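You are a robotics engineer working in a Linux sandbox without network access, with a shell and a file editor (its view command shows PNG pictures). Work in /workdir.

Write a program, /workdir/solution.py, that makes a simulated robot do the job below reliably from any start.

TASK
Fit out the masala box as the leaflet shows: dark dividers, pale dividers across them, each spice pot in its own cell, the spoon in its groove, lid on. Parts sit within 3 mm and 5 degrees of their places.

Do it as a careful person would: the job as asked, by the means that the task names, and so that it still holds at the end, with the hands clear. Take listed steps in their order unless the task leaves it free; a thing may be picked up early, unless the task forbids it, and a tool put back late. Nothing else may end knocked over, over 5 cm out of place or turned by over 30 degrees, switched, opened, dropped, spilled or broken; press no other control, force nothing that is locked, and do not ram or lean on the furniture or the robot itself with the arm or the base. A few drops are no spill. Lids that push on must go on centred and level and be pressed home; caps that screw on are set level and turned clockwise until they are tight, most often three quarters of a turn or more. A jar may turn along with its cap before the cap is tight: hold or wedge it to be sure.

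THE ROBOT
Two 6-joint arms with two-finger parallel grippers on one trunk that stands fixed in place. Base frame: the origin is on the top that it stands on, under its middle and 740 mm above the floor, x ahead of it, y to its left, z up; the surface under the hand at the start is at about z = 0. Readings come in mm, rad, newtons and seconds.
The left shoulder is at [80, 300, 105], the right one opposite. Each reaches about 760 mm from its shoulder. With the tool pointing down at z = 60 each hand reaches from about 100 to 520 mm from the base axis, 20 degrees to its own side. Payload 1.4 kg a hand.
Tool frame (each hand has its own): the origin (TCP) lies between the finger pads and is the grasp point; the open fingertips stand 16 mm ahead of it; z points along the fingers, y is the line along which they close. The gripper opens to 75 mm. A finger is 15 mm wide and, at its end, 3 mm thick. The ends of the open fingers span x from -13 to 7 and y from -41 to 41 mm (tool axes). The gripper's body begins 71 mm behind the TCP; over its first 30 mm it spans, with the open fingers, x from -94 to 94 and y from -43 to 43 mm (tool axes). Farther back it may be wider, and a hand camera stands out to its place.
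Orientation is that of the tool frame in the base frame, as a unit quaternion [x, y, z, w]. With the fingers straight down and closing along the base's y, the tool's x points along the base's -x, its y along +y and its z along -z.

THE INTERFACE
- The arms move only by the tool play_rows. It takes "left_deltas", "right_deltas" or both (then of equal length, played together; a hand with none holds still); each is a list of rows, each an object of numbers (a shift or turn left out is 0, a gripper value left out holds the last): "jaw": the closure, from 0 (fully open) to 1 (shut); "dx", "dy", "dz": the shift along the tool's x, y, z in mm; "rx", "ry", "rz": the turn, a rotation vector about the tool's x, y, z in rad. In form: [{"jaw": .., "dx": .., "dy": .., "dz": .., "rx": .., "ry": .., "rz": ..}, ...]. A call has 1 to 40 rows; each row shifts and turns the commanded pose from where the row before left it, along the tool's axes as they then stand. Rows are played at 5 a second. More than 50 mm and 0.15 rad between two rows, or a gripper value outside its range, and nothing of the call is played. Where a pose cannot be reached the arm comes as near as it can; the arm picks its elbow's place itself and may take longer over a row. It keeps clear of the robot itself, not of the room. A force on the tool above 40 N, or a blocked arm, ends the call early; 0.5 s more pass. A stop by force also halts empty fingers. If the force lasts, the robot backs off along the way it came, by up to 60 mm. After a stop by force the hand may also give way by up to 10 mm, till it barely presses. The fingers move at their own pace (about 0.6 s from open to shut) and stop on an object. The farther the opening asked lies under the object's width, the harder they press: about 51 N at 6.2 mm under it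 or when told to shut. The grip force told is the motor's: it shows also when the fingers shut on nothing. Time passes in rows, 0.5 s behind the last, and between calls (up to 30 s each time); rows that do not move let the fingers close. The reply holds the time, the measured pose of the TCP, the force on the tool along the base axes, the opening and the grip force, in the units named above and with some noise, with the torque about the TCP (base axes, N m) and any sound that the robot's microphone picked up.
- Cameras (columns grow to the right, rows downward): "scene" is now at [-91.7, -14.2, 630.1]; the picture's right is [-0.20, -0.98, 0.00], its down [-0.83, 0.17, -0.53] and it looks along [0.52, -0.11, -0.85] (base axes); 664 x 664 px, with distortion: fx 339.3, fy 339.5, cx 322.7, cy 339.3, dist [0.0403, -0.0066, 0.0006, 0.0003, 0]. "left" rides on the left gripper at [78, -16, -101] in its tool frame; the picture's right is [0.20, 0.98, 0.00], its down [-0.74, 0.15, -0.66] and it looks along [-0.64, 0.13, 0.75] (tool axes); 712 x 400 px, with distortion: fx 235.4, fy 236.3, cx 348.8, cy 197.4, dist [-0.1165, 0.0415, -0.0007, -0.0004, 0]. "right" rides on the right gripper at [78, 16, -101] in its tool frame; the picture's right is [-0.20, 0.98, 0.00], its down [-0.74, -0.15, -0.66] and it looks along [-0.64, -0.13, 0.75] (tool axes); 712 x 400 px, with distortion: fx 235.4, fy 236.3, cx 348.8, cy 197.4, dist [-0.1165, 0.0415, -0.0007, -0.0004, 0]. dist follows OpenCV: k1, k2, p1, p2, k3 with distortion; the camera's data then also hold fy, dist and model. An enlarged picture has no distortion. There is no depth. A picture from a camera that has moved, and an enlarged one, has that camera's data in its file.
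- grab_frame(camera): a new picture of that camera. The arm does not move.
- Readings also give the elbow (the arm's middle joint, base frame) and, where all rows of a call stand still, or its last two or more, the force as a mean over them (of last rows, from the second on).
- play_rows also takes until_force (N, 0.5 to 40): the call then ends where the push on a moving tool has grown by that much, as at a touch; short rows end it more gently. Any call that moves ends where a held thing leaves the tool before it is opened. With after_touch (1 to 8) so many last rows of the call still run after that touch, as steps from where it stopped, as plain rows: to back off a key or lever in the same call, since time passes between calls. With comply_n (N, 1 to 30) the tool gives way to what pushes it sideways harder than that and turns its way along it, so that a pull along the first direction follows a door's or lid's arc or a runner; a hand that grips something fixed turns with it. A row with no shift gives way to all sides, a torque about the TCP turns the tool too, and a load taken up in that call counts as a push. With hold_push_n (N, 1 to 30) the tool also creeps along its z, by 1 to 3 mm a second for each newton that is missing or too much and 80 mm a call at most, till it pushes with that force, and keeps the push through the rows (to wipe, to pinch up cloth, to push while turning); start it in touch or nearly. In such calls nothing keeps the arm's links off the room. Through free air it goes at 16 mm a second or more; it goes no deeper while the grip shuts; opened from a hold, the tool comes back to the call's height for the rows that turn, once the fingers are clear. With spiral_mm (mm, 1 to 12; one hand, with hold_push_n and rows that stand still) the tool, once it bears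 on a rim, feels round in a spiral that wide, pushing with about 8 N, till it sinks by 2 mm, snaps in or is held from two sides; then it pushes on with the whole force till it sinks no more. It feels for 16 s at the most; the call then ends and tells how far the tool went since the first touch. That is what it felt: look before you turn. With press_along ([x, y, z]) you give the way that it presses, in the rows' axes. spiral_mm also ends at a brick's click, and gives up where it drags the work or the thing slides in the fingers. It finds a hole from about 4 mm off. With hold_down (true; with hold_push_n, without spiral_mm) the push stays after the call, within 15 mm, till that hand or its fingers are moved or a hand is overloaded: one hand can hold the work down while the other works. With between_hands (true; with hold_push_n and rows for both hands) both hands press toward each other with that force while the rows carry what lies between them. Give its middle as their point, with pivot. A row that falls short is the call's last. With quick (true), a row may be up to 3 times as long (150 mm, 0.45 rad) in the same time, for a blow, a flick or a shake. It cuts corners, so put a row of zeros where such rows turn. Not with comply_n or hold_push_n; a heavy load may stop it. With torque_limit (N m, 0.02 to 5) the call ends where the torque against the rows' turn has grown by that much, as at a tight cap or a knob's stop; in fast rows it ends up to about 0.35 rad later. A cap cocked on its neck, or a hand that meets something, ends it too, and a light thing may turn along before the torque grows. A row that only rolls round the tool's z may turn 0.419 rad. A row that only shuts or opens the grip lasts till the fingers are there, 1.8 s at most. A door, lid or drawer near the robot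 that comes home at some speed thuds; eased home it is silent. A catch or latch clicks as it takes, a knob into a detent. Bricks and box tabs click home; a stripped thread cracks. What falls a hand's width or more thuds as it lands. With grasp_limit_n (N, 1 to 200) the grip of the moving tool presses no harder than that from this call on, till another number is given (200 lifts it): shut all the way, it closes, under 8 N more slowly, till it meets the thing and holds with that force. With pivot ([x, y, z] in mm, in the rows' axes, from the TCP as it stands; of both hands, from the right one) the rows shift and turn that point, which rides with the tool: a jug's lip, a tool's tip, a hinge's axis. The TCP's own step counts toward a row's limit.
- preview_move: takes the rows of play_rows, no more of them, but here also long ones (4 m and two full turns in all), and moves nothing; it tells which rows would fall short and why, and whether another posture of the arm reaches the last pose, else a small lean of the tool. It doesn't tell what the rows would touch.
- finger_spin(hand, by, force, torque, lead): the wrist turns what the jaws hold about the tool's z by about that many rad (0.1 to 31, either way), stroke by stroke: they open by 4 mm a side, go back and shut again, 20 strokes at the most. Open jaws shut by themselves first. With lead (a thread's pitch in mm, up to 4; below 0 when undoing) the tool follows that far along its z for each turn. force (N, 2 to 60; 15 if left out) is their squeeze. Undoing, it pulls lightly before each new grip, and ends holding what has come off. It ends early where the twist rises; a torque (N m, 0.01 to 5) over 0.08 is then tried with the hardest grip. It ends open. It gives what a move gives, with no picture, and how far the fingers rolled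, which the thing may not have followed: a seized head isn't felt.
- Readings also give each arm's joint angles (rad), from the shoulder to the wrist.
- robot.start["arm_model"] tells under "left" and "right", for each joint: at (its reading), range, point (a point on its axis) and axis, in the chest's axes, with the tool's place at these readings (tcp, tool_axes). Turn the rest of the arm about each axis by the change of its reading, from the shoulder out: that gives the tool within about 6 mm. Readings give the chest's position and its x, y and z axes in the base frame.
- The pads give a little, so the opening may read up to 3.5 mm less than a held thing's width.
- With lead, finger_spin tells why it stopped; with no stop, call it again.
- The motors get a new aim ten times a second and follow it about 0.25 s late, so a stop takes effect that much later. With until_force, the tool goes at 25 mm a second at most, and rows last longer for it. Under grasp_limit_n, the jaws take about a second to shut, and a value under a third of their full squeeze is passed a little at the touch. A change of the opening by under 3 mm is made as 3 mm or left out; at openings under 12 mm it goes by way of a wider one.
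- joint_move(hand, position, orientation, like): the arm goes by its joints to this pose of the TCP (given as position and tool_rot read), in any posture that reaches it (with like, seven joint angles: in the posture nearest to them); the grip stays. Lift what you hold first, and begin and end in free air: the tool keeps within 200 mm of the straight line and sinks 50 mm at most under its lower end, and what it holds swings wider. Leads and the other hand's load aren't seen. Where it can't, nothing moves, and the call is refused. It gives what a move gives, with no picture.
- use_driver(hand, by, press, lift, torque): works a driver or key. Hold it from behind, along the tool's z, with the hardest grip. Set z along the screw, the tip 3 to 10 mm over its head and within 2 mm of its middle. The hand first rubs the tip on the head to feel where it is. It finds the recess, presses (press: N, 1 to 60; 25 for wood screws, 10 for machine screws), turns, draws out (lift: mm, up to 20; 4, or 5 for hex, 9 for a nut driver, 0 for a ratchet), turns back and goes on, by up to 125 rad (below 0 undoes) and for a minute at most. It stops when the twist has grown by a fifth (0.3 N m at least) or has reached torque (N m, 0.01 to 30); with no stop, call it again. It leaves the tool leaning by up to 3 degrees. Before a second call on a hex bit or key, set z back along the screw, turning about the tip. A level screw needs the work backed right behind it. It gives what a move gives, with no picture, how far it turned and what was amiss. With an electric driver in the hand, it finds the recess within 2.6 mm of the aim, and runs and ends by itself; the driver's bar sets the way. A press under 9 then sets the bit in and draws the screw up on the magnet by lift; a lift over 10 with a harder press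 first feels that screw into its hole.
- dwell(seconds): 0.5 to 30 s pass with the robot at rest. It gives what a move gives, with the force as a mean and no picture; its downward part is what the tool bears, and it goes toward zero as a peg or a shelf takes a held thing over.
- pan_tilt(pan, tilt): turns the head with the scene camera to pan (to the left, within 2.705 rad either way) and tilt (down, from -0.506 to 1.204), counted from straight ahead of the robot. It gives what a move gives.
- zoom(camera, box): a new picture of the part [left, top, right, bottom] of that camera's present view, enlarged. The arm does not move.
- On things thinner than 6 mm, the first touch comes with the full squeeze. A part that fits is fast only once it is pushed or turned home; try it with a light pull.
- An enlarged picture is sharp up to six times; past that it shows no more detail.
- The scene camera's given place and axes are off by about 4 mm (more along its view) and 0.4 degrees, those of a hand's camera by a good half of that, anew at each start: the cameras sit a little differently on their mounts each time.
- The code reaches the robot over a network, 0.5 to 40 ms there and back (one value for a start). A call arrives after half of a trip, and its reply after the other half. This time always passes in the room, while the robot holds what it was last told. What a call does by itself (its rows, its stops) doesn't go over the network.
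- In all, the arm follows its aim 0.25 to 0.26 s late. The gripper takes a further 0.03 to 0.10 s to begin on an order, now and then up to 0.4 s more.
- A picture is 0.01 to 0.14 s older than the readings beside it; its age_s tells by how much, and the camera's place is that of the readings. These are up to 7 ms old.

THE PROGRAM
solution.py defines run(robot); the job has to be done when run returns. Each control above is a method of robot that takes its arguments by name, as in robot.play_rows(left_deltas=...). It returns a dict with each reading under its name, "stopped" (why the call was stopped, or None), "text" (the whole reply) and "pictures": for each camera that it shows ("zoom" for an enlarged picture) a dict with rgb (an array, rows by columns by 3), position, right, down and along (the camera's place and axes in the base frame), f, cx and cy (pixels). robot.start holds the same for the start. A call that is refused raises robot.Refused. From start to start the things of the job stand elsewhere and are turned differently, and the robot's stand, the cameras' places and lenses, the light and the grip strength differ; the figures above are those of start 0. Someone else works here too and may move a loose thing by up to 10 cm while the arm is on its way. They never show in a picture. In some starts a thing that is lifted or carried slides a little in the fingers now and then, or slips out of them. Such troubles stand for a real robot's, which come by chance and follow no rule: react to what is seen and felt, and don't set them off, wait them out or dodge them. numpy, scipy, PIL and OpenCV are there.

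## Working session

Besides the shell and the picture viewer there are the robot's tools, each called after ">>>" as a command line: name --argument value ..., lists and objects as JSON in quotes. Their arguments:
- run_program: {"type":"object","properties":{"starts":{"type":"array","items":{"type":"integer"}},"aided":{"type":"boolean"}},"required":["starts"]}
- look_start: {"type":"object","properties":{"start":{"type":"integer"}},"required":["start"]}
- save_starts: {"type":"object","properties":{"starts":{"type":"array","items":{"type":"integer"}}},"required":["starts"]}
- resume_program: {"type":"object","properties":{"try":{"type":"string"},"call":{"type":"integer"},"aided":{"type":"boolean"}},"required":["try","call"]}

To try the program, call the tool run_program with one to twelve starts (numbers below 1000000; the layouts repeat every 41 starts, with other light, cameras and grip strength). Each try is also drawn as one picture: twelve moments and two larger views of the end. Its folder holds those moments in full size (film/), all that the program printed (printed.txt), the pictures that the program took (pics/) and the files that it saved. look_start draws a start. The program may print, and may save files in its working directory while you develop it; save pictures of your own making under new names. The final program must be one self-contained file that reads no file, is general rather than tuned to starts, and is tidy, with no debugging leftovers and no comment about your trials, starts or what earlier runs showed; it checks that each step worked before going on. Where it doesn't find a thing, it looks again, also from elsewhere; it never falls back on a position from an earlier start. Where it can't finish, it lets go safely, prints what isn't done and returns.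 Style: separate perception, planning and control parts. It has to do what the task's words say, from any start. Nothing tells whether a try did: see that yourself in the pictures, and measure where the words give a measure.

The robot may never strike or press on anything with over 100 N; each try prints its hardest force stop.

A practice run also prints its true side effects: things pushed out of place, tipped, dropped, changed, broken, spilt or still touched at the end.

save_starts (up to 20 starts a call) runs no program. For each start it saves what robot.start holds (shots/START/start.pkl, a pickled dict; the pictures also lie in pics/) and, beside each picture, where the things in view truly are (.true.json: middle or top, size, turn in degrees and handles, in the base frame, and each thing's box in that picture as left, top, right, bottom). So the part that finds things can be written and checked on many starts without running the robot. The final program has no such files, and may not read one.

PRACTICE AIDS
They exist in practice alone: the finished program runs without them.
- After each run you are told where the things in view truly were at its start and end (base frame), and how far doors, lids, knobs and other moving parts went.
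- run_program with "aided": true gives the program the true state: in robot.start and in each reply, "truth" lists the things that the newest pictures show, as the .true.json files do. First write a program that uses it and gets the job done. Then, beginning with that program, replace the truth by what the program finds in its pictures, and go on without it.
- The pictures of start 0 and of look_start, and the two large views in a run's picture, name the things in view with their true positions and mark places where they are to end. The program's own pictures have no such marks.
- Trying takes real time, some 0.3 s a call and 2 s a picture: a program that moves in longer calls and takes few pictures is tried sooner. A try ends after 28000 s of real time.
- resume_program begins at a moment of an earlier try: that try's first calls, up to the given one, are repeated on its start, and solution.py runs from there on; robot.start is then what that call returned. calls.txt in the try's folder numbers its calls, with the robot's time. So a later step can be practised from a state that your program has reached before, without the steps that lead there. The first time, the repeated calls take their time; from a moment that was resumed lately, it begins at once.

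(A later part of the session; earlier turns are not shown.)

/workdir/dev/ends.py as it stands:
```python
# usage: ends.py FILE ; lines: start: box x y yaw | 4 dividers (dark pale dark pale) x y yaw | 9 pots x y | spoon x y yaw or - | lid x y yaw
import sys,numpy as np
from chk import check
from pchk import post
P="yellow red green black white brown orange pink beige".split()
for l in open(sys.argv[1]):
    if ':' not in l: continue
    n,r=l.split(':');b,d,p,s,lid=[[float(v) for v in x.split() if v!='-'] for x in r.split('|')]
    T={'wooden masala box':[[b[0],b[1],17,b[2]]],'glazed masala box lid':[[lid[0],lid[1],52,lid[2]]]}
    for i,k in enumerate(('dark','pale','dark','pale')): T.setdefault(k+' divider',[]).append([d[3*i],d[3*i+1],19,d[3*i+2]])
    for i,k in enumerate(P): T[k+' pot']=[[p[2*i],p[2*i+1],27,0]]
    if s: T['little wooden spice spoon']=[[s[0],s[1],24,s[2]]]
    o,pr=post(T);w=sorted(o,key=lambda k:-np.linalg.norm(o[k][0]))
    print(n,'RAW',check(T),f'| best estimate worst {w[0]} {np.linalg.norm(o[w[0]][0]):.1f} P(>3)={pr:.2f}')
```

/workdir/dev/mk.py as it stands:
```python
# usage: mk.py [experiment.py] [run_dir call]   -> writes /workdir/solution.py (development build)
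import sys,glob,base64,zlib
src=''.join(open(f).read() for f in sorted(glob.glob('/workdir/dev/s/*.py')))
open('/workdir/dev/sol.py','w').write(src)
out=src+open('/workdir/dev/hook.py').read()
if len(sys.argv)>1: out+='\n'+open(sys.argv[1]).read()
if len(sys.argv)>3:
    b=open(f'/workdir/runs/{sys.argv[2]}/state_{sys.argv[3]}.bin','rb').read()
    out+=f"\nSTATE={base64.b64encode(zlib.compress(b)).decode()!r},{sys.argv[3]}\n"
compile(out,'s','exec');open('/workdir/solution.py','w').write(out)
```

>>> run_program --starts '[410,412,415,418,421,423,425,428,431,434,440,446]'

```text
start 410: the program ran to its end; ended at 657 s after 693 calls; force stops 0; side effects: none; picture: runs/034_start410/film.png
truly, at the start (base frame, mm): wooden masala box middle [369.0, -158.0, 17.0], turned -91.0 degrees; dark divider middle [441.0, 98.0, 19.0], turned 9.0 degrees; pale divider middle [450.0, 43.0, 19.0], turned 9.0 degrees; dark divider middle [446.0, 70.0, 19.0], turned 9.0 degrees; pale divider middle [455.0, 15.0, 19.0], turned 9.0 degrees; yellow turmeric pot middle [104.0, -153.0, 21.0], turned 123.0 degrees; red chilli pot middle [203.0, 40.0, 21.0], turned -93.0 degrees; green cardamom pot middle [149.0, -452.0, 21.0], turned 129.0 degrees; black mustard pot middle [619.0, 171.0, 21.0], turned 142.0 degrees; white salt pot middle [305.0, 198.0, 21.0], turned 161.0 degrees; brown cumin pot middle [205.0, -313.0, 21.0], turned 161.0 degrees; orange mace pot middle [343.0, 339.0, 21.0], turned 31.0 degrees; pink rose petal pot middle [86.0, 122.0, 21.0], turned 58.0 degrees; beige sesame pot middle [290.0, 99.0, 21.0], turned 94.0 degrees; little wooden spice spoon middle [193.0, -209.0, 16.0], turned -70.0 degrees; glazed masala box lid middle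 [427.0, -430.0, 28.0], turned 15.0 degrees
truly, at the end (base frame, mm): wooden masala box middle [370.0, -158.0, 17.0], turned -91.0 degrees; dark divider middle [357.0, -159.0, 19.0], turned -91.0 degrees; pale divider middle [386.0, -187.0, 19.0], turned -1.0 degrees; dark divider middle [415.0, -159.0, 19.0], turned 89.0 degrees; pale divider middle [387.0, -129.0, 19.0], turned -1.0 degrees; yellow turmeric pot middle [443.0, -101.0, 27.0], turned -177.0 degrees; red chilli pot middle [445.0, -159.0, 27.0], turned 101.0 degrees; green cardamom pot middle [444.0, -217.0, 27.0], turned 127.0 degrees; black mustard pot middle [388.0, -101.0, 27.0], turned 126.0 degrees; white salt pot middle [384.0, -158.0, 27.0], turned 145.0 degrees; brown cumin pot middle [386.0, -217.0, 27.0], turned 162.0 degrees; orange mace pot middle [329.0, -100.0, 27.0], turned -15.0 degrees; pink rose petal pot middle [328.0, -157.0, 27.0], turned 10.0 degrees; beige sesame pot middle [327.0, -216.0, 27.0], turned 78.0 degrees; little wooden spice spoon middle [281.0, -156.0, 24.0], turned -91.0 degrees; glazed masala box lid middle [370.0, -158.0, 52.0], turned 89.0 degrees
A step with the pink pot failed: stopped in row 6 (right hand): the held thing left the tool; the commanded pose is now the measured one.
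The masala box is fitted out.

start 412: the program ran to its end; ended at 749 s after 877 calls; force stops 0; side effects: none; picture: runs/034_start412/film.png
truly, at the start (base frame, mm): wooden masala box middle [387.0, 135.0, 17.0], turned -85.0 degrees; dark divider middle [348.0, 388.0, 19.0], turned 19.0 degrees; pale divider middle [366.0, 335.0, 19.0], turned 19.0 degrees; dark divider middle [357.0, 361.0, 19.0], turned 19.0 degrees; pale divider middle [375.0, 308.0, 19.0], turned 19.0 degrees; yellow turmeric pot middle [170.0, 293.0, 21.0], turned -31.0 degrees; red chilli pot middle [151.0, 491.0, 21.0], turned -130.0 degrees; green cardamom pot middle [183.0, -150.0, 21.0], turned -56.0 degrees; white salt pot middle [280.0, 585.0, 21.0], turned 166.0 degrees; brown cumin pot middle [213.0, 16.0, 21.0], turned 64.0 degrees; orange mace pot middle [97.0, 101.0, 21.0], turned 75.0 degrees; pink rose petal pot middle [583.0, 502.0, 21.0], turned -134.0 degrees; beige sesame pot middle [303.0, 484.0, 21.0], turned -87.0 degrees; little wooden spice spoon middle [199.0, 189.0, 16.0], turned -127.0 degrees; glazed masala box lid middle [473.0, -235.0, 28.0], turned -81.0 degrees; divider rest middle [361.0, 348.0, 8.0], turned -71.0 degrees
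truly, at the end (base frame, mm): wooden masala box middle [385.0, 135.0, 17.0], turned -84.0 degrees; dark divider middle [429.0, 139.0, 19.0], turned -84.0 degrees; pale divider middle [404.0, 107.0, 19.0], turned 6.0 degrees; dark divider middle [372.0, 134.0, 19.0], turned -84.0 degrees; pale divider middle [398.0, 166.0, 19.0], turned 6.0 degrees; yellow turmeric pot middle [454.0, 200.0, 27.0], turned 13.0 degrees; red chilli pot middle [459.0, 143.0, 27.0], turned 117.0 degrees; green cardamom pot middle [464.0, 85.0, 27.0], turned -36.0 degrees; black mustard pot middle [395.0, 193.0, 27.0], turned -8.0 degrees; white salt pot middle [400.0, 136.0, 27.0], turned -38.0 degrees; brown cumin pot middle [407.0, 79.0, 27.0], turned 85.0 degrees; orange mace pot middle [338.0, 189.0, 27.0], turned 125.0 degrees; pink rose petal pot middle [343.0, 131.0, 27.0], turned -99.0 degrees; beige sesame pot middle [350.0, 73.0, 27.0], turned 112.0 degrees; little wooden spice spoon middle [295.0, 129.0, 24.0], turned -85.0 degrees; glazed masala box lid middle [385.0, 136.0, 52.0], turned -84.0 degrees
A step with the yellow pot failed: stopped in row 7 (left hand): the held thing left the tool; the commanded pose is now the measured one.
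A step with the yellow pot failed: stopped in row 23 (left hand): the arm was blocked (arm near the robot's body); the commanded pose is now the measured one.
A step with the yellow pot failed: the left arm fell short.
A step with the yellow pot failed: the left arm fell short.
A step with the yellow pot failed: the left arm fell short.
A step with the yellow pot failed: the left arm fell short.
A step with the yellow pot failed: the left arm fell short.
The masala box is fitted out.

start 415: the program ran to its end; ended at 647 s after 661 calls; force stops 0; side effects: none; picture: runs/034_start415/film.png
truly, at the start (base frame, mm): wooden masala box middle [374.0, -259.0, 17.0], turned -85.0 degrees; dark divider middle [400.0, 76.0, 19.0], turned 3.0 degrees; pale divider middle [402.0, 21.0, 19.0], turned 3.0 degrees; dark divider middle [401.0, 49.0, 19.0], turned 3.0 degrees; pale divider middle [404.0, -7.0, 19.0], turned 3.0 degrees; yellow turmeric pot middle [174.0, -274.0, 21.0], turned -5.0 degrees; red chilli pot middle [171.0, 83.0, 21.0], turned -108.0 degrees; green cardamom pot middle [114.0, -137.0, 21.0], turned -173.0 degrees; black mustard pot middle [444.0, -82.0, 21.0], turned -158.0 degrees; white salt pot middle [278.0, 311.0, 21.0], turned -78.0 degrees; brown cumin pot middle [189.0, -364.0, 21.0], turned 92.0 degrees; orange mace pot middle [173.0, -21.0, 21.0], turned -180.0 degrees; pink rose petal pot middle [341.0, 161.0, 21.0], turned 85.0 degrees; beige sesame pot middle [429.0, 147.0, 21.0], turned 140.0 degrees; little wooden spice spoon middle [199.0, -121.0, 16.0], turned -112.0 degrees; glazed masala box lid middle [400.0, -511.0, 28.0], turned 79.0 degrees
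truly, at the end (base frame, mm): wooden masala box middle [377.0, -260.0, 17.0], turned -85.0 degrees; dark divider middle [421.0, -256.0, 19.0], turned 95.0 degrees; pale divider middle [395.0, -287.0, 19.0], turned 5.0 degrees; dark divider middle [363.0, -261.0, 19.0], turned 96.0 degrees; pale divider middle [390.0, -229.0, 19.0], turned 5.0 degrees; yellow turmeric pot middle [444.0, -195.0, 27.0], turned 0.0 degrees; red chilli pot middle [450.0, -252.0, 27.0], turned 92.0 degrees; green cardamom pot middle [456.0, -310.0, 27.0], turned 88.0 degrees; black mustard pot middle [387.0, -201.0, 27.0], turned 103.0 degrees; white salt pot middle [392.0, -257.0, 27.0], turned 92.0 degrees; brown cumin pot middle [398.0, -317.0, 27.0], turned -142.0 degrees; orange mace pot middle [330.0, -206.0, 27.0], turned 126.0 degrees; pink rose petal pot middle [335.0, -263.0, 27.0], turned 80.0 degrees; beige sesame pot middle [341.0, -322.0, 27.0], turned 130.0 degrees; little wooden spice spoon middle [287.0, -267.0, 24.0], turned -85.0 degrees; glazed masala box lid middle [376.0, -259.0, 52.0], turned 95.0 degrees
A step with the pink pot failed: stopped in row 7 (right hand): the held thing left the tool; the commanded pose is now the measured one.
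The masala box is fitted out.

start 418: the program ran to its end; ended at 615 s after 667 calls; force stops 0; side effects: none; picture: runs/034_start418/film.png
truly, at the start (base frame, mm): wooden masala box middle [428.0, -52.0, 17.0], turned -93.0 degrees; dark divider middle [429.0, 161.0, 19.0], turned -2.0 degrees; pale divider middle [427.0, 105.0, 19.0], turned -2.0 degrees; dark divider middle [428.0, 133.0, 19.0], turned -2.0 degrees; pale divider middle [426.0, 77.0, 19.0], turned -2.0 degrees; yellow turmeric pot middle [250.0, -260.0, 21.0], turned 113.0 degrees; red chilli pot middle [526.0, 243.0, 21.0], turned 79.0 degrees; green cardamom pot middle [231.0, -383.0, 21.0], turned -96.0 degrees; black mustard pot middle [269.0, 420.0, 21.0], turned -159.0 degrees; white salt pot middle [408.0, 385.0, 21.0], turned 4.0 degrees; brown cumin pot middle [149.0, -192.0, 21.0], turned -122.0 degrees; orange mace pot middle [417.0, 217.0, 21.0], turned -2.0 degrees; pink rose petal pot middle [125.0, 99.0, 21.0], turned -112.0 degrees; beige sesame pot middle [269.0, 126.0, 21.0], turned 12.0 degrees; little wooden spice spoon middle [247.0, -96.0, 16.0], turned -124.0 degrees; glazed masala box lid middle [405.0, -294.0, 28.0], turned -4.0 degrees
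truly, at the end (base frame, mm): wooden masala box middle [428.0, -52.0, 17.0], turned -93.0 degrees; dark divider middle [473.0, -55.0, 19.0], turned -93.0 degrees; pale divider middle [442.0, -82.0, 19.0], turned -3.0 degrees; dark divider middle [415.0, -52.0, 19.0], turned -93.0 degrees; pale divider middle [445.0, -25.0, 19.0], turned -3.0 degrees; yellow turmeric pot middle [504.0, 2.0, 27.0], turned -159.0 degrees; red chilli pot middle [501.0, -56.0, 27.0], turned 31.0 degrees; green cardamom pot middle [498.0, -114.0, 27.0], turned 36.0 degrees; black mustard pot middle [446.0, 4.0, 27.0], turned 123.0 degrees; white salt pot middle [443.0, -54.0, 27.0], turned -59.0 degrees; brown cumin pot middle [441.0, -111.0, 27.0], turned -94.0 degrees; orange mace pot middle [389.0, 8.0, 27.0], turned -5.0 degrees; pink rose petal pot middle [386.0, -50.0, 27.0], turned -160.0 degrees; beige sesame pot middle [382.0, -108.0, 27.0], turned -6.0 degrees; little wooden spice spoon middle [338.0, -48.0, 24.0], turned -94.0 degrees; glazed masala box lid middle [428.0, -52.0, 52.0], turned 87.0 degrees
A step with the black pot failed: the black pot is not where it was.
A step with the brown pot failed: the brown pot does not show in its place.
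The masala box is fitted out.

start 421: the program ran to its end; ended at 686 s after 742 calls; force stops 0; side effects: none; picture: runs/034_start421/film.png
truly, at the start (base frame, mm): wooden masala box middle [374.0, -262.0, 17.0], turned -93.0 degrees; dark divider middle [359.0, -7.0, 19.0], turned -6.0 degrees; pale divider middle [353.0, -63.0, 19.0], turned -6.0 degrees; dark divider middle [356.0, -35.0, 19.0], turned -6.0 degrees; pale divider middle [350.0, -91.0, 19.0], turned -6.0 degrees; red chilli pot middle [138.0, 154.0, 21.0], turned -171.0 degrees; green cardamom pot middle [179.0, -534.0, 21.0], turned -65.0 degrees; black mustard pot middle [183.0, 47.0, 21.0], turned 99.0 degrees; white salt pot middle [136.0, -46.0, 21.0], turned -64.0 degrees; brown cumin pot middle [151.0, -176.0, 21.0], turned 2.0 degrees; orange mace pot middle [327.0, 92.0, 21.0], turned -73.0 degrees; pink rose petal pot middle [600.0, 87.0, 21.0], turned 43.0 degrees; beige sesame pot middle [498.0, 99.0, 21.0], turned -129.0 degrees; little wooden spice spoon middle [217.0, -263.0, 16.0], turned -99.0 degrees; glazed masala box lid middle [423.0, -539.0, 28.0], turned 8.0 degrees; little spoon rest middle [217.0, -263.0, 6.0], turned -99.0 degrees
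truly, at the end (base frame, mm): wooden masala box middle [377.0, -263.0, 17.0], turned -92.0 degrees; dark divider middle [421.0, -265.0, 19.0], turned 88.0 degrees; pale divider middle [391.0, -293.0, 19.0], turned -2.0 degrees; dark divider middle [363.0, -263.0, 19.0], turned 88.0 degrees; pale divider middle [393.0, -235.0, 19.0], turned -3.0 degrees; yellow turmeric pot middle [453.0, -209.0, 27.0], turned -57.0 degrees; red chilli pot middle [450.0, -266.0, 27.0], turned 127.0 degrees; green cardamom pot middle [448.0, -322.0, 27.0], turned 80.0 degrees; black mustard pot middle [395.0, -205.0, 27.0], turned 52.0 degrees; white salt pot middle [392.0, -264.0, 27.0], turned -96.0 degrees; brown cumin pot middle [390.0, -322.0, 27.0], turned -60.0 degrees; orange mace pot middle [337.0, -204.0, 27.0], turned -105.0 degrees; pink rose petal pot middle [334.0, -261.0, 27.0], turned -34.0 degrees; beige sesame pot middle [332.0, -320.0, 27.0], turned -132.0 degrees; glazed masala box lid middle [377.0, -262.0, 52.0], turned 88.0 degrees
A step with the yellow pot failed: the right arm fell short.
A step with the black pot failed: the black pot is not where it was.
The masala box is fitted out.

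start 423: the program ran to its end; ended at 608 s after 632 calls; force stops 0; side effects: none; picture: runs/034_start423/film.png
truly, at the start (base frame, mm): wooden masala box middle [393.0, -168.0, 17.0], turned -91.0 degrees; dark divider middle [436.0, 96.0, 19.0], turned 3.0 degrees; pale divider middle [439.0, 40.0, 19.0], turned 3.0 degrees; dark divider middle [437.0, 68.0, 19.0], turned 3.0 degrees; pale divider middle [440.0, 12.0, 19.0], turned 3.0 degrees; yellow turmeric pot middle [214.0, -346.0, 21.0], turned -170.0 degrees; red chilli pot middle [222.0, -16.0, 21.0], turned -3.0 degrees; green cardamom pot middle [141.0, -439.0, 21.0], turned -143.0 degrees; black mustard pot middle [112.0, -164.0, 21.0], turned 8.0 degrees; white salt pot middle [153.0, 192.0, 21.0], turned 58.0 degrees; brown cumin pot middle [238.0, -463.0, 21.0], turned 52.0 degrees; orange mace pot middle [510.0, 232.0, 21.0], turned -179.0 degrees; pink rose petal pot middle [85.0, 70.0, 21.0], turned -85.0 degrees; beige sesame pot middle [218.0, 95.0, 21.0], turned -7.0 degrees; little wooden spice spoon middle [227.0, -187.0, 16.0], turned -92.0 degrees; glazed masala box lid middle [410.0, -447.0, 28.0], turned 0.0 degrees
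truly, at the end (base frame, mm): wooden masala box middle [394.0, -168.0, 17.0], turned -91.0 degrees; dark divider middle [381.0, -167.0, 19.0], turned 89.0 degrees; pale divider middle [410.0, -197.0, 19.0], turned -2.0 degrees; dark divider middle [439.0, -169.0, 19.0], turned 88.0 degrees; pale divider middle [410.0, -139.0, 19.0], turned -2.0 degrees; yellow turmeric pot middle [469.0, -112.0, 27.0], turned 159.0 degrees; red chilli pot middle [468.0, -170.0, 27.0], turned 10.0 degrees; green cardamom pot middle [466.0, -227.0, 27.0], turned 125.0 degrees; black mustard pot middle [412.0, -110.0, 27.0], turned -8.0 degrees; white salt pot middle [410.0, -169.0, 27.0], turned -34.0 degrees; brown cumin pot middle [408.0, -226.0, 27.0], turned 141.0 degrees; orange mace pot middle [354.0, -109.0, 27.0], turned 144.0 degrees; pink rose petal pot middle [352.0, -165.0, 27.0], turned -116.0 degrees; beige sesame pot middle [350.0, -225.0, 27.0], turned -39.0 degrees; little wooden spice spoon middle [304.0, -165.0, 24.0], turned -92.0 degrees; glazed masala box lid middle [394.0, -167.0, 52.0], turned 89.0 degrees
A step with the red pot failed: the red pot is not where it was.
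The masala box is fitted out.

start 425: the program ran to its end; ended at 670 s after 736 calls; force stops 0; side effects: none; picture: runs/034_start425/film.png
truly, at the start (base frame, mm): wooden masala box middle [393.0, 218.0, 17.0], turned -177.0 degrees; dark divider middle [401.0, 493.0, 19.0], turned 6.0 degrees; pale divider middle [407.0, 437.0, 19.0], turned 6.0 degrees; dark divider middle [404.0, 465.0, 19.0], turned 6.0 degrees; pale divider middle [410.0, 409.0, 19.0], turned 6.0 degrees; yellow turmeric pot middle [181.0, 75.0, 21.0], turned 22.0 degrees; red chilli pot middle [312.0, 616.0, 21.0], turned 102.0 degrees; green cardamom pot middle [235.0, -142.0, 21.0], turned -73.0 degrees; black mustard pot middle [65.0, 474.0, 21.0], turned 167.0 degrees; white salt pot middle [210.0, 695.0, 21.0], turned -83.0 degrees; brown cumin pot middle [242.0, -31.0, 21.0], turned 7.0 degrees; orange mace pot middle [398.0, 608.0, 21.0], turned 152.0 degrees; pink rose petal pot middle [216.0, 402.0, 21.0], turned 100.0 degrees; beige sesame pot middle [482.0, 674.0, 21.0], turned -5.0 degrees; little wooden spice spoon middle [250.0, 208.0, 16.0], turned -77.0 degrees; glazed masala box lid middle [439.0, -105.0, 28.0], turned -173.0 degrees
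truly, at the end (base frame, mm): wooden masala box middle [392.0, 216.0, 17.0], turned -177.0 degrees; dark divider middle [395.0, 171.0, 19.0], turned 3.0 degrees; pale divider middle [364.0, 198.0, 19.0], turned -87.0 degrees; dark divider middle [391.0, 228.0, 19.0], turned 3.0 degrees; pale divider middle [423.0, 201.0, 19.0], turned -87.0 degrees; yellow turmeric pot middle [454.0, 145.0, 27.0], turned 56.0 degrees; red chilli pot middle [396.0, 142.0, 27.0], turned 30.0 degrees; green cardamom pot middle [338.0, 138.0, 27.0], turned -39.0 degrees; black mustard pot middle [451.0, 202.0, 27.0], turned 141.0 degrees; white salt pot middle [392.0, 200.0, 27.0], turned 161.0 degrees; brown cumin pot middle [335.0, 197.0, 27.0], turned 25.0 degrees; orange mace pot middle [448.0, 261.0, 27.0], turned 50.0 degrees; pink rose petal pot middle [390.0, 257.0, 27.0], turned 74.0 degrees; beige sesame pot middle [332.0, 254.0, 27.0], turned -93.0 degrees; little wooden spice spoon middle [388.0, 306.0, 24.0], turned -176.0 degrees; glazed masala box lid middle [393.0, 216.0, 52.0], turned -177.0 degrees
A step with the pink pot failed: stopped in row 5 (left hand): the held thing left the tool; the commanded pose is now the measured one.
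The masala box is fitted out.

start 428: the program ran to its end; ended at 573 s after 613 calls; force stops 0; side effects: none; picture: runs/034_start428/film.png
truly, at the start (base frame, mm): wooden masala box middle [392.0, 157.0, 17.0], turned -89.0 degrees; dark divider middle [416.0, 377.0, 19.0], turned 2.0 degrees; pale divider middle [418.0, 321.0, 19.0], turned 2.0 degrees; dark divider middle [417.0, 349.0, 19.0], turned 2.0 degrees; pale divider middle [420.0, 293.0, 19.0], turned 2.0 degrees; yellow turmeric pot middle [103.0, 64.0, 21.0], turned 157.0 degrees; red chilli pot middle [440.0, 469.0, 21.0], turned 141.0 degrees; green cardamom pot middle [118.0, -45.0, 21.0], turned -111.0 degrees; black mustard pot middle [278.0, 334.0, 21.0], turned -83.0 degrees; white salt pot middle [202.0, 429.0, 21.0], turned -57.0 degrees; brown cumin pot middle [145.0, -181.0, 21.0], turned 110.0 degrees; orange mace pot middle [351.0, 441.0, 21.0], turned -175.0 degrees; pink rose petal pot middle [149.0, 213.0, 21.0], turned 6.0 degrees; beige sesame pot middle [282.0, 614.0, 21.0], turned 57.0 degrees; little wooden spice spoon middle [214.0, 68.0, 16.0], turned -115.0 degrees; glazed masala box lid middle [391.0, -138.0, 28.0], turned -7.0 degrees
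truly, at the end (base frame, mm): wooden masala box middle [393.0, 156.0, 17.0], turned -88.0 degrees; dark divider middle [438.0, 158.0, 19.0], turned -88.0 degrees; pale divider middle [410.0, 128.0, 19.0], turned 2.0 degrees; dark divider middle [380.0, 157.0, 19.0], turned -88.0 degrees; pale divider middle [408.0, 186.0, 19.0], turned 1.0 degrees; yellow turmeric pot middle [466.0, 216.0, 27.0], turned -36.0 degrees; red chilli pot middle [466.0, 159.0, 27.0], turned 53.0 degrees; green cardamom pot middle [468.0, 101.0, 27.0], turned -94.0 degrees; black mustard pot middle [407.0, 216.0, 27.0], turned -123.0 degrees; white salt pot middle [409.0, 156.0, 27.0], turned 94.0 degrees; brown cumin pot middle [411.0, 99.0, 27.0], turned -68.0 degrees; orange mace pot middle [349.0, 214.0, 27.0], turned 142.0 degrees; pink rose petal pot middle [352.0, 156.0, 27.0], turned -126.0 degrees; beige sesame pot middle [351.0, 97.0, 27.0], turned -136.0 degrees; little wooden spice spoon middle [303.0, 154.0, 24.0], turned -88.0 degrees; glazed masala box lid middle [394.0, 157.0, 52.0], turned 91.0 degrees
The masala box is fitted out.

start 431: the program ran to its end; ended at 588 s after 596 calls; force stops 0; side effects: none; picture: runs/034_start431/film.png
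truly, at the start (base frame, mm): wooden masala box middle [411.0, -112.0, 17.0], turned -95.0 degrees; dark divider middle [441.0, 134.0, 19.0], turned -8.0 degrees; pale divider middle [433.0, 78.0, 19.0], turned -8.0 degrees; dark divider middle [437.0, 106.0, 19.0], turned -8.0 degrees; pale divider middle [429.0, 50.0, 19.0], turned -8.0 degrees; yellow turmeric pot middle [164.0, -208.0, 21.0], turned -2.0 degrees; red chilli pot middle [271.0, 99.0, 21.0], turned -78.0 degrees; green cardamom pot middle [264.0, -405.0, 21.0], turned 180.0 degrees; black mustard pot middle [299.0, 246.0, 21.0], turned 127.0 degrees; white salt pot middle [562.0, 307.0, 21.0], turned -134.0 degrees; brown cumin pot middle [186.0, -526.0, 21.0], turned 178.0 degrees; orange mace pot middle [104.0, 30.0, 21.0], turned -11.0 degrees; pink rose petal pot middle [499.0, 219.0, 21.0], turned 180.0 degrees; beige sesame pot middle [380.0, 297.0, 21.0], turned -101.0 degrees; little wooden spice spoon middle [203.0, -96.0, 16.0], turned -119.0 degrees; glazed masala box lid middle [420.0, -350.0, 28.0], turned 0.0 degrees
truly, at the end (base frame, mm): wooden masala box middle [413.0, -111.0, 17.0], turned -95.0 degrees; dark divider middle [400.0, -110.0, 19.0], turned -95.0 degrees; pale divider middle [431.0, -84.0, 19.0], turned -5.0 degrees; dark divider middle [458.0, -115.0, 19.0], turned 85.0 degrees; pale divider middle [427.0, -141.0, 19.0], turned -5.0 degrees; yellow turmeric pot middle [492.0, -59.0, 27.0], turned 143.0 degrees; red chilli pot middle [486.0, -117.0, 27.0], turned -84.0 degrees; green cardamom pot middle [482.0, -175.0, 27.0], turned 115.0 degrees; black mustard pot middle [433.0, -55.0, 27.0], turned 90.0 degrees; white salt pot middle [429.0, -113.0,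 27.0], turned 175.0 degrees; brown cumin pot middle [425.0, -170.0, 27.0], turned -83.0 degrees; orange mace pot middle [377.0, -50.0, 27.0], turned 58.0 degrees; pink rose petal pot middle [371.0, -107.0, 27.0], turned 144.0 degrees; beige sesame pot middle [367.0, -166.0, 27.0], turned -152.0 degrees; glazed masala box lid middle [414.0, -110.0, 52.0], turned 85.0 degrees
The masala box is fitted out.

start 434: the program ran to its end; ended at 620 s after 644 calls; force stops 0; side effects: none; picture: runs/034_start434/film.png
truly, at the start (base frame, mm): wooden masala box middle [344.0, -37.0, 17.0], turned -83.0 degrees; dark divider middle [394.0, 189.0, 19.0], turned 0.0 degrees; pale divider middle [394.0, 133.0, 19.0], turned 0.0 degrees; dark divider middle [394.0, 161.0, 19.0], turned 0.0 degrees; pale divider middle [394.0, 105.0, 19.0], turned 0.0 degrees; yellow turmeric pot middle [269.0, -491.0, 21.0], turned -68.0 degrees; red chilli pot middle [540.0, 297.0, 21.0], turned -129.0 degrees; green cardamom pot middle [219.0, -244.0, 21.0], turned -90.0 degrees; black mustard pot middle [139.0, 123.0, 21.0], turned 5.0 degrees; white salt pot middle [420.0, 370.0, 21.0], turned -114.0 degrees; brown cumin pot middle [143.0, -185.0, 21.0], turned -156.0 degrees; orange mace pot middle [270.0, 282.0, 21.0], turned -52.0 degrees; pink rose petal pot middle [251.0, 164.0, 21.0], turned -101.0 degrees; beige sesame pot middle [449.0, 280.0, 21.0], turned -50.0 degrees; little wooden spice spoon middle [147.0, -27.0, 16.0], turned -100.0 degrees; glazed masala box lid middle [381.0, -300.0, 28.0], turned 6.0 degrees
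truly, at the end (base frame, mm): wooden masala box middle [345.0, -37.0, 17.0], turned -83.0 degrees; dark divider middle [389.0, -31.0, 19.0], turned -83.0 degrees; pale divider middle [363.0, -63.0, 19.0], turned 7.0 degrees; dark divider middle [332.0, -39.0, 19.0], turned -83.0 degrees; pale divider middle [357.0, -7.0, 19.0], turned 7.0 degrees; yellow turmeric pot middle [411.0, 31.0, 27.0], turned 14.0 degrees; red chilli pot middle [418.0, -27.0, 27.0], turned 177.0 degrees; green cardamom pot middle [426.0, -85.0, 27.0], turned -128.0 degrees; black mustard pot middle [354.0, 22.0, 27.0], turned 26.0 degrees; white salt pot middle [360.0, -36.0, 27.0], turned -167.0 degrees; brown cumin pot middle [368.0, -93.0, 27.0], turned 153.0 degrees; orange mace pot middle [296.0, 15.0, 27.0], turned 150.0 degrees; pink rose petal pot middle [302.0, -42.0, 27.0], turned -94.0 degrees; beige sesame pot middle [311.0, -99.0, 27.0], turned -88.0 degrees; little wooden spice spoon middle [256.0, -48.0, 24.0], turned -83.0 degrees; glazed masala box lid middle [345.0, -37.0, 52.0], turned 97.0 degrees
A step with the brown pot failed: stopped in row 5 (right hand): the held thing left the tool; the commanded pose is now the measured one.
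The masala box is fitted out.

start 440: the program ran to its end; ended at 630 s after 673 calls; force stops 0; side effects: none; picture: runs/034_start440/film.png
truly, at the start (base frame, mm): wooden masala box middle [417.0, -50.0, 17.0], turned -100.0 degrees; dark divider middle [448.0, 184.0, 19.0], turned -7.0 degrees; pale divider middle [441.0, 128.0, 19.0], turned -7.0 degrees; dark divider middle [444.0, 156.0, 19.0], turned -7.0 degrees; pale divider middle [438.0, 100.0, 19.0], turned -7.0 degrees; yellow turmeric pot middle [134.0, 5.0, 21.0], turned 8.0 degrees; red chilli pot middle [375.0, 280.0, 21.0], turned 117.0 degrees; green cardamom pot middle [219.0, -338.0, 21.0], turned -89.0 degrees; black mustard pot middle [222.0, 361.0, 21.0], turned -48.0 degrees; white salt pot middle [460.0, 399.0, 21.0], turned -176.0 degrees; brown cumin pot middle [164.0, -225.0, 21.0], turned -6.0 degrees; orange mace pot middle [287.0, 248.0, 21.0], turned -60.0 degrees; pink rose petal pot middle [205.0, 99.0, 21.0], turned -16.0 degrees; beige sesame pot middle [489.0, 311.0, 21.0], turned 4.0 degrees; little wooden spice spoon middle [219.0, -47.0, 16.0], turned -108.0 degrees; glazed masala box lid middle [399.0, -348.0, 28.0], turned -79.0 degrees
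truly, at the end (base frame, mm): wooden masala box middle [418.0, -47.0, 17.0], turned -100.0 degrees; dark divider middle [462.0, -55.0, 19.0], turned -100.0 degrees; pale divider middle [428.0, -78.0, 19.0], turned -10.0 degrees; dark divider middle [405.0, -45.0, 19.0], turned -100.0 degrees; pale divider middle [439.0, -21.0, 19.0], turned -10.0 degrees; yellow turmeric pot middle [502.0, -3.0, 27.0], turned -32.0 degrees; red chilli pot middle [491.0, -59.0, 27.0], turned 47.0 degrees; green cardamom pot middle [480.0, -117.0, 27.0], turned -114.0 degrees; black mustard pot middle [444.0, 7.0, 27.0], turned 151.0 degrees; white salt pot middle [434.0, -50.0, 27.0], turned 113.0 degrees; brown cumin pot middle [423.0, -108.0, 27.0], turned 28.0 degrees; orange mace pot middle [387.0, 17.0, 27.0], turned -99.0 degrees; pink rose petal pot middle [377.0, -40.0, 27.0], turned -57.0 degrees; beige sesame pot middle [367.0, -97.0, 27.0], turned -52.0 degrees; glazed masala box lid middle [419.0, -47.0, 52.0], turned -100.0 degrees
A step with the pink pot failed: stopped in row 7 (right hand): the held thing left the tool; the commanded pose is now the measured one.
The masala box is fitted out.

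start 446: the program ran to its end; ended at 598 s after 677 calls; force stops 0; side effects: none; picture: runs/034_start446/film.png
truly, at the start (base frame, mm): wooden masala box middle [428.0, 51.0, 17.0], turned -91.0 degrees; dark divider middle [377.0, 318.0, 19.0], turned 8.0 degrees; pale divider middle [384.0, 263.0, 19.0], turned 8.0 degrees; dark divider middle [380.0, 290.0, 19.0], turned 8.0 degrees; pale divider middle [388.0, 235.0, 19.0], turned 8.0 degrees; yellow turmeric pot middle [210.0, -294.0, 21.0], turned -17.0 degrees; red chilli pot middle [602.0, 371.0, 21.0], turned 174.0 degrees; green cardamom pot middle [248.0, -64.0, 21.0], turned 155.0 degrees; black mustard pot middle [143.0, 94.0, 21.0], turned 154.0 degrees; white salt pot middle [478.0, 493.0, 21.0], turned 16.0 degrees; brown cumin pot middle [335.0, -114.0, 21.0], turned -82.0 degrees; orange mace pot middle [91.0, 7.0, 21.0], turned 99.0 degrees; pink rose petal pot middle [279.0, 393.0, 21.0], turned 13.0 degrees; beige sesame pot middle [377.0, 415.0, 21.0], turned -96.0 degrees; little wooden spice spoon middle [237.0, 94.0, 16.0], turned -97.0 degrees; glazed masala box lid middle [419.0, -288.0, 28.0], turned 0.0 degrees
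truly, at the end (base frame, mm): wooden masala box middle [428.0, 53.0, 17.0], turned -91.0 degrees; dark divider middle [472.0, 52.0, 19.0], turned -91.0 degrees; pale divider middle [443.0, 23.0, 19.0], turned -1.0 degrees; dark divider middle [414.0, 53.0, 19.0], turned -91.0 degrees; pale divider middle [444.0, 81.0, 19.0], turned -1.0 degrees; yellow turmeric pot middle [502.0, 109.0, 27.0], turned 57.0 degrees; red chilli pot middle [503.0, 51.0, 27.0], turned 83.0 degrees; green cardamom pot middle [500.0, -6.0, 27.0], turned 169.0 degrees; black mustard pot middle [444.0, 109.0, 27.0], turned -177.0 degrees; white salt pot middle [444.0, 51.0, 27.0], turned -59.0 degrees; brown cumin pot middle [442.0, -6.0, 27.0], turned -67.0 degrees; orange mace pot middle [387.0, 109.0, 27.0], turned 143.0 degrees; pink rose petal pot middle [386.0, 53.0, 27.0], turned -153.0 degrees; beige sesame pot middle [384.0, -4.0, 27.0], turned -171.0 degrees; little wooden spice spoon middle [337.0, 56.0, 24.0], turned -91.0 degrees; glazed masala box lid middle [428.0, 53.0, 52.0], turned 89.0 degrees
The masala box is fitted out.
```

```bash
cd /workdir/dev; cat > e034.txt <<'E'
410: 370 -158 -91 | 357 -159 -91 386 -187 -1 415 -159 89 387 -129 -1 | 443 -101 445 -159 444 -217 388 -101 384 -158 386 -217 329 -100 328 -157 327 -216 | 281 -156 -91 | 370 -158 89
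412: 385 135 -84 | 429 139 -84 404 107 6 372 134 -84 398 166 6 | 454 200 459 143 464 85 395 193 400 136 407 79 338 189 343 131 350 73 | 295 129 -85 | 385 136 -84
415: 377 -260 -85 | 421 -256 95 395 -287 5 363 -261 96 390 -229 5 | 444 -195 450 -252 456 -310 387 -201 392 -257 398 -317 330 -206 335 -263 341 -322 | 287 -267 -85 | 376 -259 95
418: 428 -52 -93 | 473 -55 -93 442 -82 -3 415 -52 -93 445 -25 -3 | 504 2 501 -56 498 -114 446 4 443 -54 441 -111 389 8 386 -50 382 -108 | 338 -48 -94 | 428 -52 87
421: 377 -263 -92 | 421 -265 88 391 -293 -2 363 -263 88 393 -235 -3 | 453 -209 450 -266 448 -322 395 -205 392 -264 390 -322 337 -204 334 -261 332 -320 | - | 377 -262 88
423: 394 -168 -91 | 381 -167 89 410 -197 -2 439 -169 88 410 -139 -2 | 469 -112 468 -170 466 -227 412 -110 410 -169 408 -226 354 -109 352 -165 350 -225 | 304 -165 -92 | 394 -167 89
425: 392 216 -177 | 395 171 3 364 198 -87 391 228 3 423 201 -87 | 454 145 396 142 338 138 451 202 392 200 335 197 448 261 390 257 332 254 | 388 306 -176 | 393 216 -177
428: 393 156 -88 | 438 158 -88 410 128 2 380 157 -88 408 186 1 | 466 216 466 159 468 101 407 216 409 156 411 99 349 214 352 156 351 97 | 303 154 -88 | 394 157 91
431: 413 -111 -95 | 400 -110 -95 431 -84 -5 458 -115 85 427 -141 -5 | 492 -59 486 -117 482 -175 433 -55 429 -113 425 -170 377 -50 371 -107 367 -166 | - | 414 -110 85
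434: 345 -37 -83 | 389 -31 -83 363 -63 7 332 -39 -83 357 -7 7 | 411 31 418 -27 426 -85 354 22 360 -36 368 -93 296 15 302 -42 311 -99 | 256 -48 -83 | 345 -37 97
440: 418 -47 -100 | 462 -55 -100 428 -78 -10 405 -45 -100 439 -21 -10 | 502 -3 491 -59 480 -117 444 7 434 -50 423 -108 387 17 377 -40 367 -97 | - | 419 -47 -100
446: 428 53 -91 | 472 52 -91 443 23 -1 414 53 -91 444 81 -1 | 502 109 503 51 500 -6 444 109 444 51 442 -6 387 109 386 53 384 -4 | 337 56 -91 | 428 53 89
E
python3 ends.py e034.txt; python3 mk.py
```

```text
410 RAW n=15 pots rms 1.3 worst yellow 2.0 white 2.0 spoon 1.5 | spoon 1.5 yaw 0 z 0 | best estimate worst white 2.2 P(>3)=0.01
412 RAW n=15 pots rms 0.9 worst spoon 3.5 yellow 1.5 black 1.4 | spoon 3.5 yaw 1 z 0 | best estimate worst spoon 2.8 P(>3)=0.29
415 RAW n=15 pots rms 1.3 worst white 1.9 yellow 1.8 red 1.7 | spoon 0.9 yaw 1 z 0 | best estimate worst white 1.3 P(>3)=0.00
418 RAW n=15 pots rms 1.0 worst white 1.5 black 1.5 pale1 1.2 | spoon 0.8 yaw 1 z 0 | best estimate worst white 1.1 P(>3)=0.00
421 RAW n=14 pots rms 1.1 worst green 1.8 yellow 1.4 pink 1.2 | spoon 99.0 yaw 1 z 0 | best estimate worst green 2.0 P(>3)=0.00
423 RAW n=15 pots rms 1.1 worst pink 2.3 spoon 1.5 black 1.0 | spoon 1.5 yaw 1 z 0 | best estimate worst pink 1.6 P(>3)=0.00
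425 RAW n=15 pots rms 0.7 worst pale1 1.3 black 1.1 green 1.1 | spoon 0.8 yaw 1 z 0 | best estimate worst white 1.1 P(>3)=0.00
428 RAW n=15 pots rms 1.3 worst beige 2.1 pink 1.8 orange 1.5 | spoon 1.2 yaw 1 z 0 | best estimate worst beige 1.7 P(>3)=0.00
431 RAW n=14 pots rms 0.9 worst lid 1.4 beige 1.3 brown 1.1 | spoon 99.0 yaw 0 z 0 | best estimate worst lid 1.2 P(>3)=0.00
434 RAW n=15 pots rms 1.0 worst pale0 1.6 yellow 1.5 pink 1.3 | spoon 0.8 yaw 0 z 0 | best estimate worst spoon 1.1 P(>3)=0.00
440 RAW n=14 pots rms 0.8 worst brown 1.3 yellow 1.1 lid 1.0 | spoon 99.0 yaw 0 z 0 | best estimate worst brown 1.1 P(>3)=0.00
446 RAW n=15 pots rms 1.5 worst orange 2.7 black 2.0 white 1.7 | spoon 1.5 yaw 0 z 0 | best estimate worst orange 2.4 P(>3)=0.06
```

View /workdir/runs/034_start412/film.png

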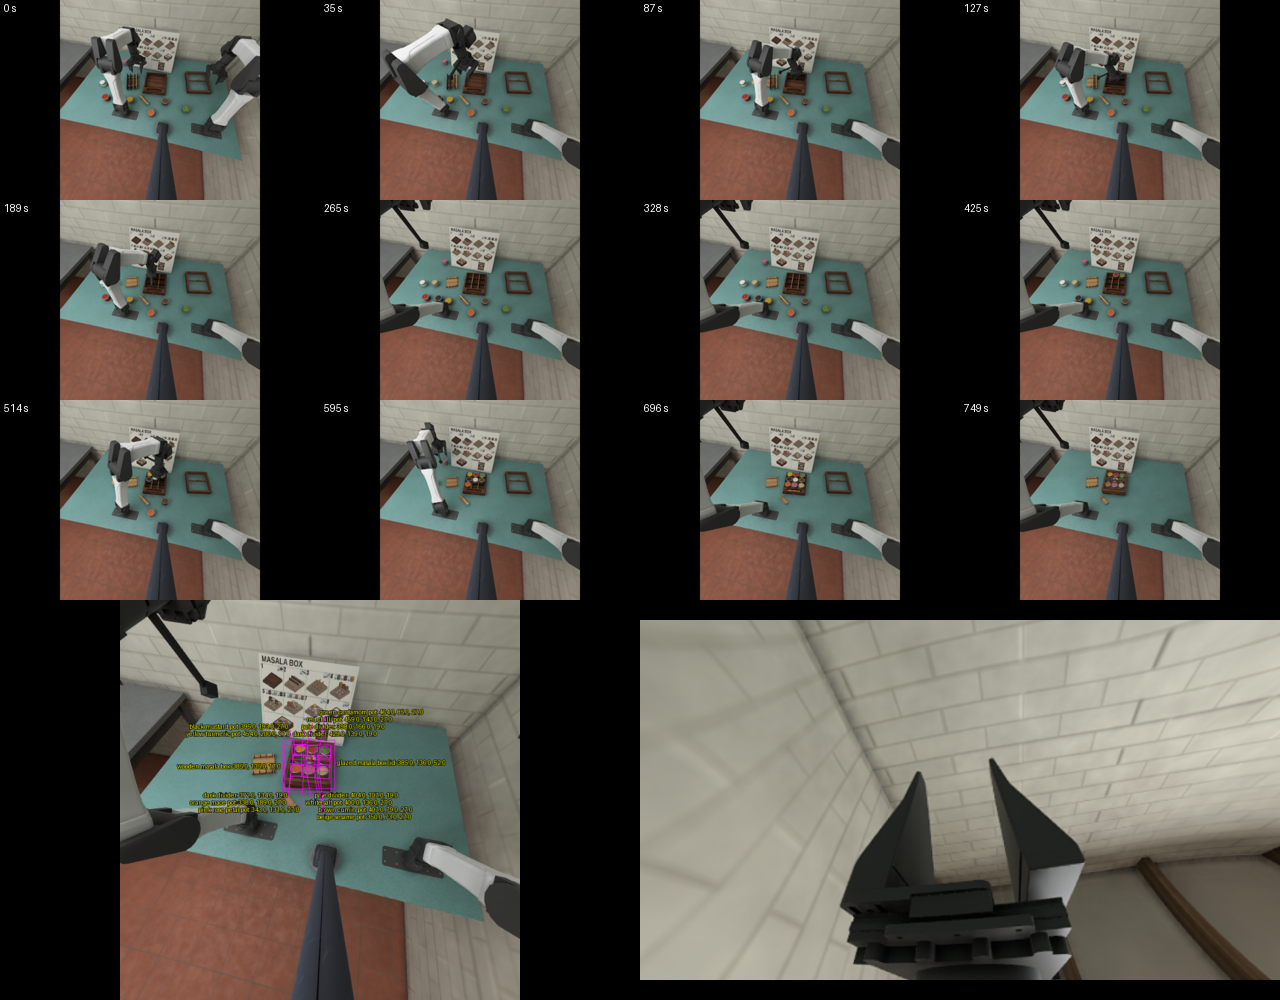

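>>> run_program --starts '[412,421]' --aided true

```text
start 412: the program ran to its end; ended at 563 s after 613 calls; force stops 0; side effects: none; picture: runs/035_start412/film.png
truly, at the start (base frame, mm): wooden masala box middle [387.0, 135.0, 17.0], turned -85.0 degrees; dark divider middle [348.0, 388.0, 19.0], turned 19.0 degrees; pale divider middle [366.0, 335.0, 19.0], turned 19.0 degrees; dark divider middle [357.0, 361.0, 19.0], turned 19.0 degrees; pale divider middle [375.0, 308.0, 19.0], turned 19.0 degrees; yellow turmeric pot middle [170.0, 293.0, 21.0], turned -31.0 degrees; red chilli pot middle [151.0, 491.0, 21.0], turned -130.0 degrees; green cardamom pot middle [183.0, -150.0, 21.0], turned -56.0 degrees; white salt pot middle [280.0, 585.0, 21.0], turned 166.0 degrees; brown cumin pot middle [213.0, 16.0, 21.0], turned 64.0 degrees; orange mace pot middle [97.0, 101.0, 21.0], turned 75.0 degrees; pink rose petal pot middle [583.0, 502.0, 21.0], turned -134.0 degrees; beige sesame pot middle [303.0, 484.0, 21.0], turned -87.0 degrees; little wooden spice spoon middle [199.0, 189.0, 16.0], turned -127.0 degrees; glazed masala box lid middle [473.0, -235.0, 28.0], turned -81.0 degrees; divider rest middle [361.0, 348.0, 8.0], turned -71.0 degrees
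truly, at the end (base frame, mm): wooden masala box middle [387.0, 136.0, 17.0], turned -85.0 degrees; dark divider middle [433.0, 140.0, 19.0], turned -85.0 degrees; pale divider middle [407.0, 108.0, 19.0], turned 5.0 degrees; dark divider middle [375.0, 135.0, 19.0], turned -85.0 degrees; pale divider middle [401.0, 166.0, 19.0], turned 5.0 degrees; yellow turmeric pot middle [456.0, 200.0, 27.0], turned 154.0 degrees; red chilli pot middle [460.0, 142.0, 27.0], turned 87.0 degrees; green cardamom pot middle [465.0, 85.0, 27.0], turned -36.0 degrees; black mustard pot middle [399.0, 195.0, 27.0], turned -11.0 degrees; white salt pot middle [404.0, 137.0, 27.0], turned 21.0 degrees; brown cumin pot middle [408.0, 79.0, 27.0], turned 84.0 degrees; orange mace pot middle [341.0, 190.0, 27.0], turned 125.0 degrees; pink rose petal pot middle [346.0, 132.0, 27.0], turned -98.0 degrees; beige sesame pot middle [350.0, 75.0, 27.0], turned 37.0 degrees; little wooden spice spoon middle [299.0, 127.0, 24.0], turned -85.0 degrees; glazed masala box lid middle [388.0, 137.0, 52.0], turned -85.0 degrees
A step with the beige pot failed: the beige pot is not where it was.
The masala box is fitted out.
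calls 613 real 865s

start 421: the program ran to its end; ended at 665 s after 729 calls; force stops 0; side effects: none; picture: runs/035_start421/film.png
truly, at the start (base frame, mm): wooden masala box middle [374.0, -262.0, 17.0], turned -93.0 degrees; dark divider middle [359.0, -7.0, 19.0], turned -6.0 degrees; pale divider middle [353.0, -63.0, 19.0], turned -6.0 degrees; dark divider middle [356.0, -35.0, 19.0], turned -6.0 degrees; pale divider middle [350.0, -91.0, 19.0], turned -6.0 degrees; red chilli pot middle [138.0, 154.0, 21.0], turned -171.0 degrees; green cardamom pot middle [179.0, -534.0, 21.0], turned -65.0 degrees; black mustard pot middle [183.0, 47.0, 21.0], turned 99.0 degrees; white salt pot middle [136.0, -46.0, 21.0], turned -64.0 degrees; brown cumin pot middle [151.0, -176.0, 21.0], turned 2.0 degrees; orange mace pot middle [327.0, 92.0, 21.0], turned -73.0 degrees; pink rose petal pot middle [600.0, 87.0, 21.0], turned 43.0 degrees; beige sesame pot middle [498.0, 99.0, 21.0], turned -129.0 degrees; little wooden spice spoon middle [217.0, -263.0, 16.0], turned -99.0 degrees; glazed masala box lid middle [423.0, -539.0, 28.0], turned 8.0 degrees; little spoon rest middle [217.0, -263.0, 6.0], turned -99.0 degrees
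truly, at the end (base frame, mm): wooden masala box middle [376.0, -262.0, 17.0], turned -93.0 degrees; dark divider middle [421.0, -264.0, 19.0], turned 87.0 degrees; pale divider middle [391.0, -291.0, 19.0], turned -3.0 degrees; dark divider middle [363.0, -261.0, 19.0], turned 87.0 degrees; pale divider middle [394.0, -233.0, 19.0], turned -3.0 degrees; yellow turmeric pot middle [453.0, -207.0, 27.0], turned -57.0 degrees; red chilli pot middle [450.0, -265.0, 27.0], turned 126.0 degrees; green cardamom pot middle [449.0, -322.0, 27.0], turned 80.0 degrees; black mustard pot middle [395.0, -205.0, 27.0], turned 37.0 degrees; white salt pot middle [391.0, -263.0, 27.0], turned -97.0 degrees; brown cumin pot middle [389.0, -321.0, 27.0], turned -60.0 degrees; orange mace pot middle [337.0, -202.0, 27.0], turned -105.0 degrees; pink rose petal pot middle [333.0, -259.0, 27.0], turned -34.0 degrees; beige sesame pot middle [331.0, -318.0, 27.0], turned -132.0 degrees; glazed masala box lid middle [376.0, -261.0, 52.0], turned 87.0 degrees
A step with the yellow pot failed: the right arm fell short.
The masala box is fitted out.
calls 729 real 992s
```

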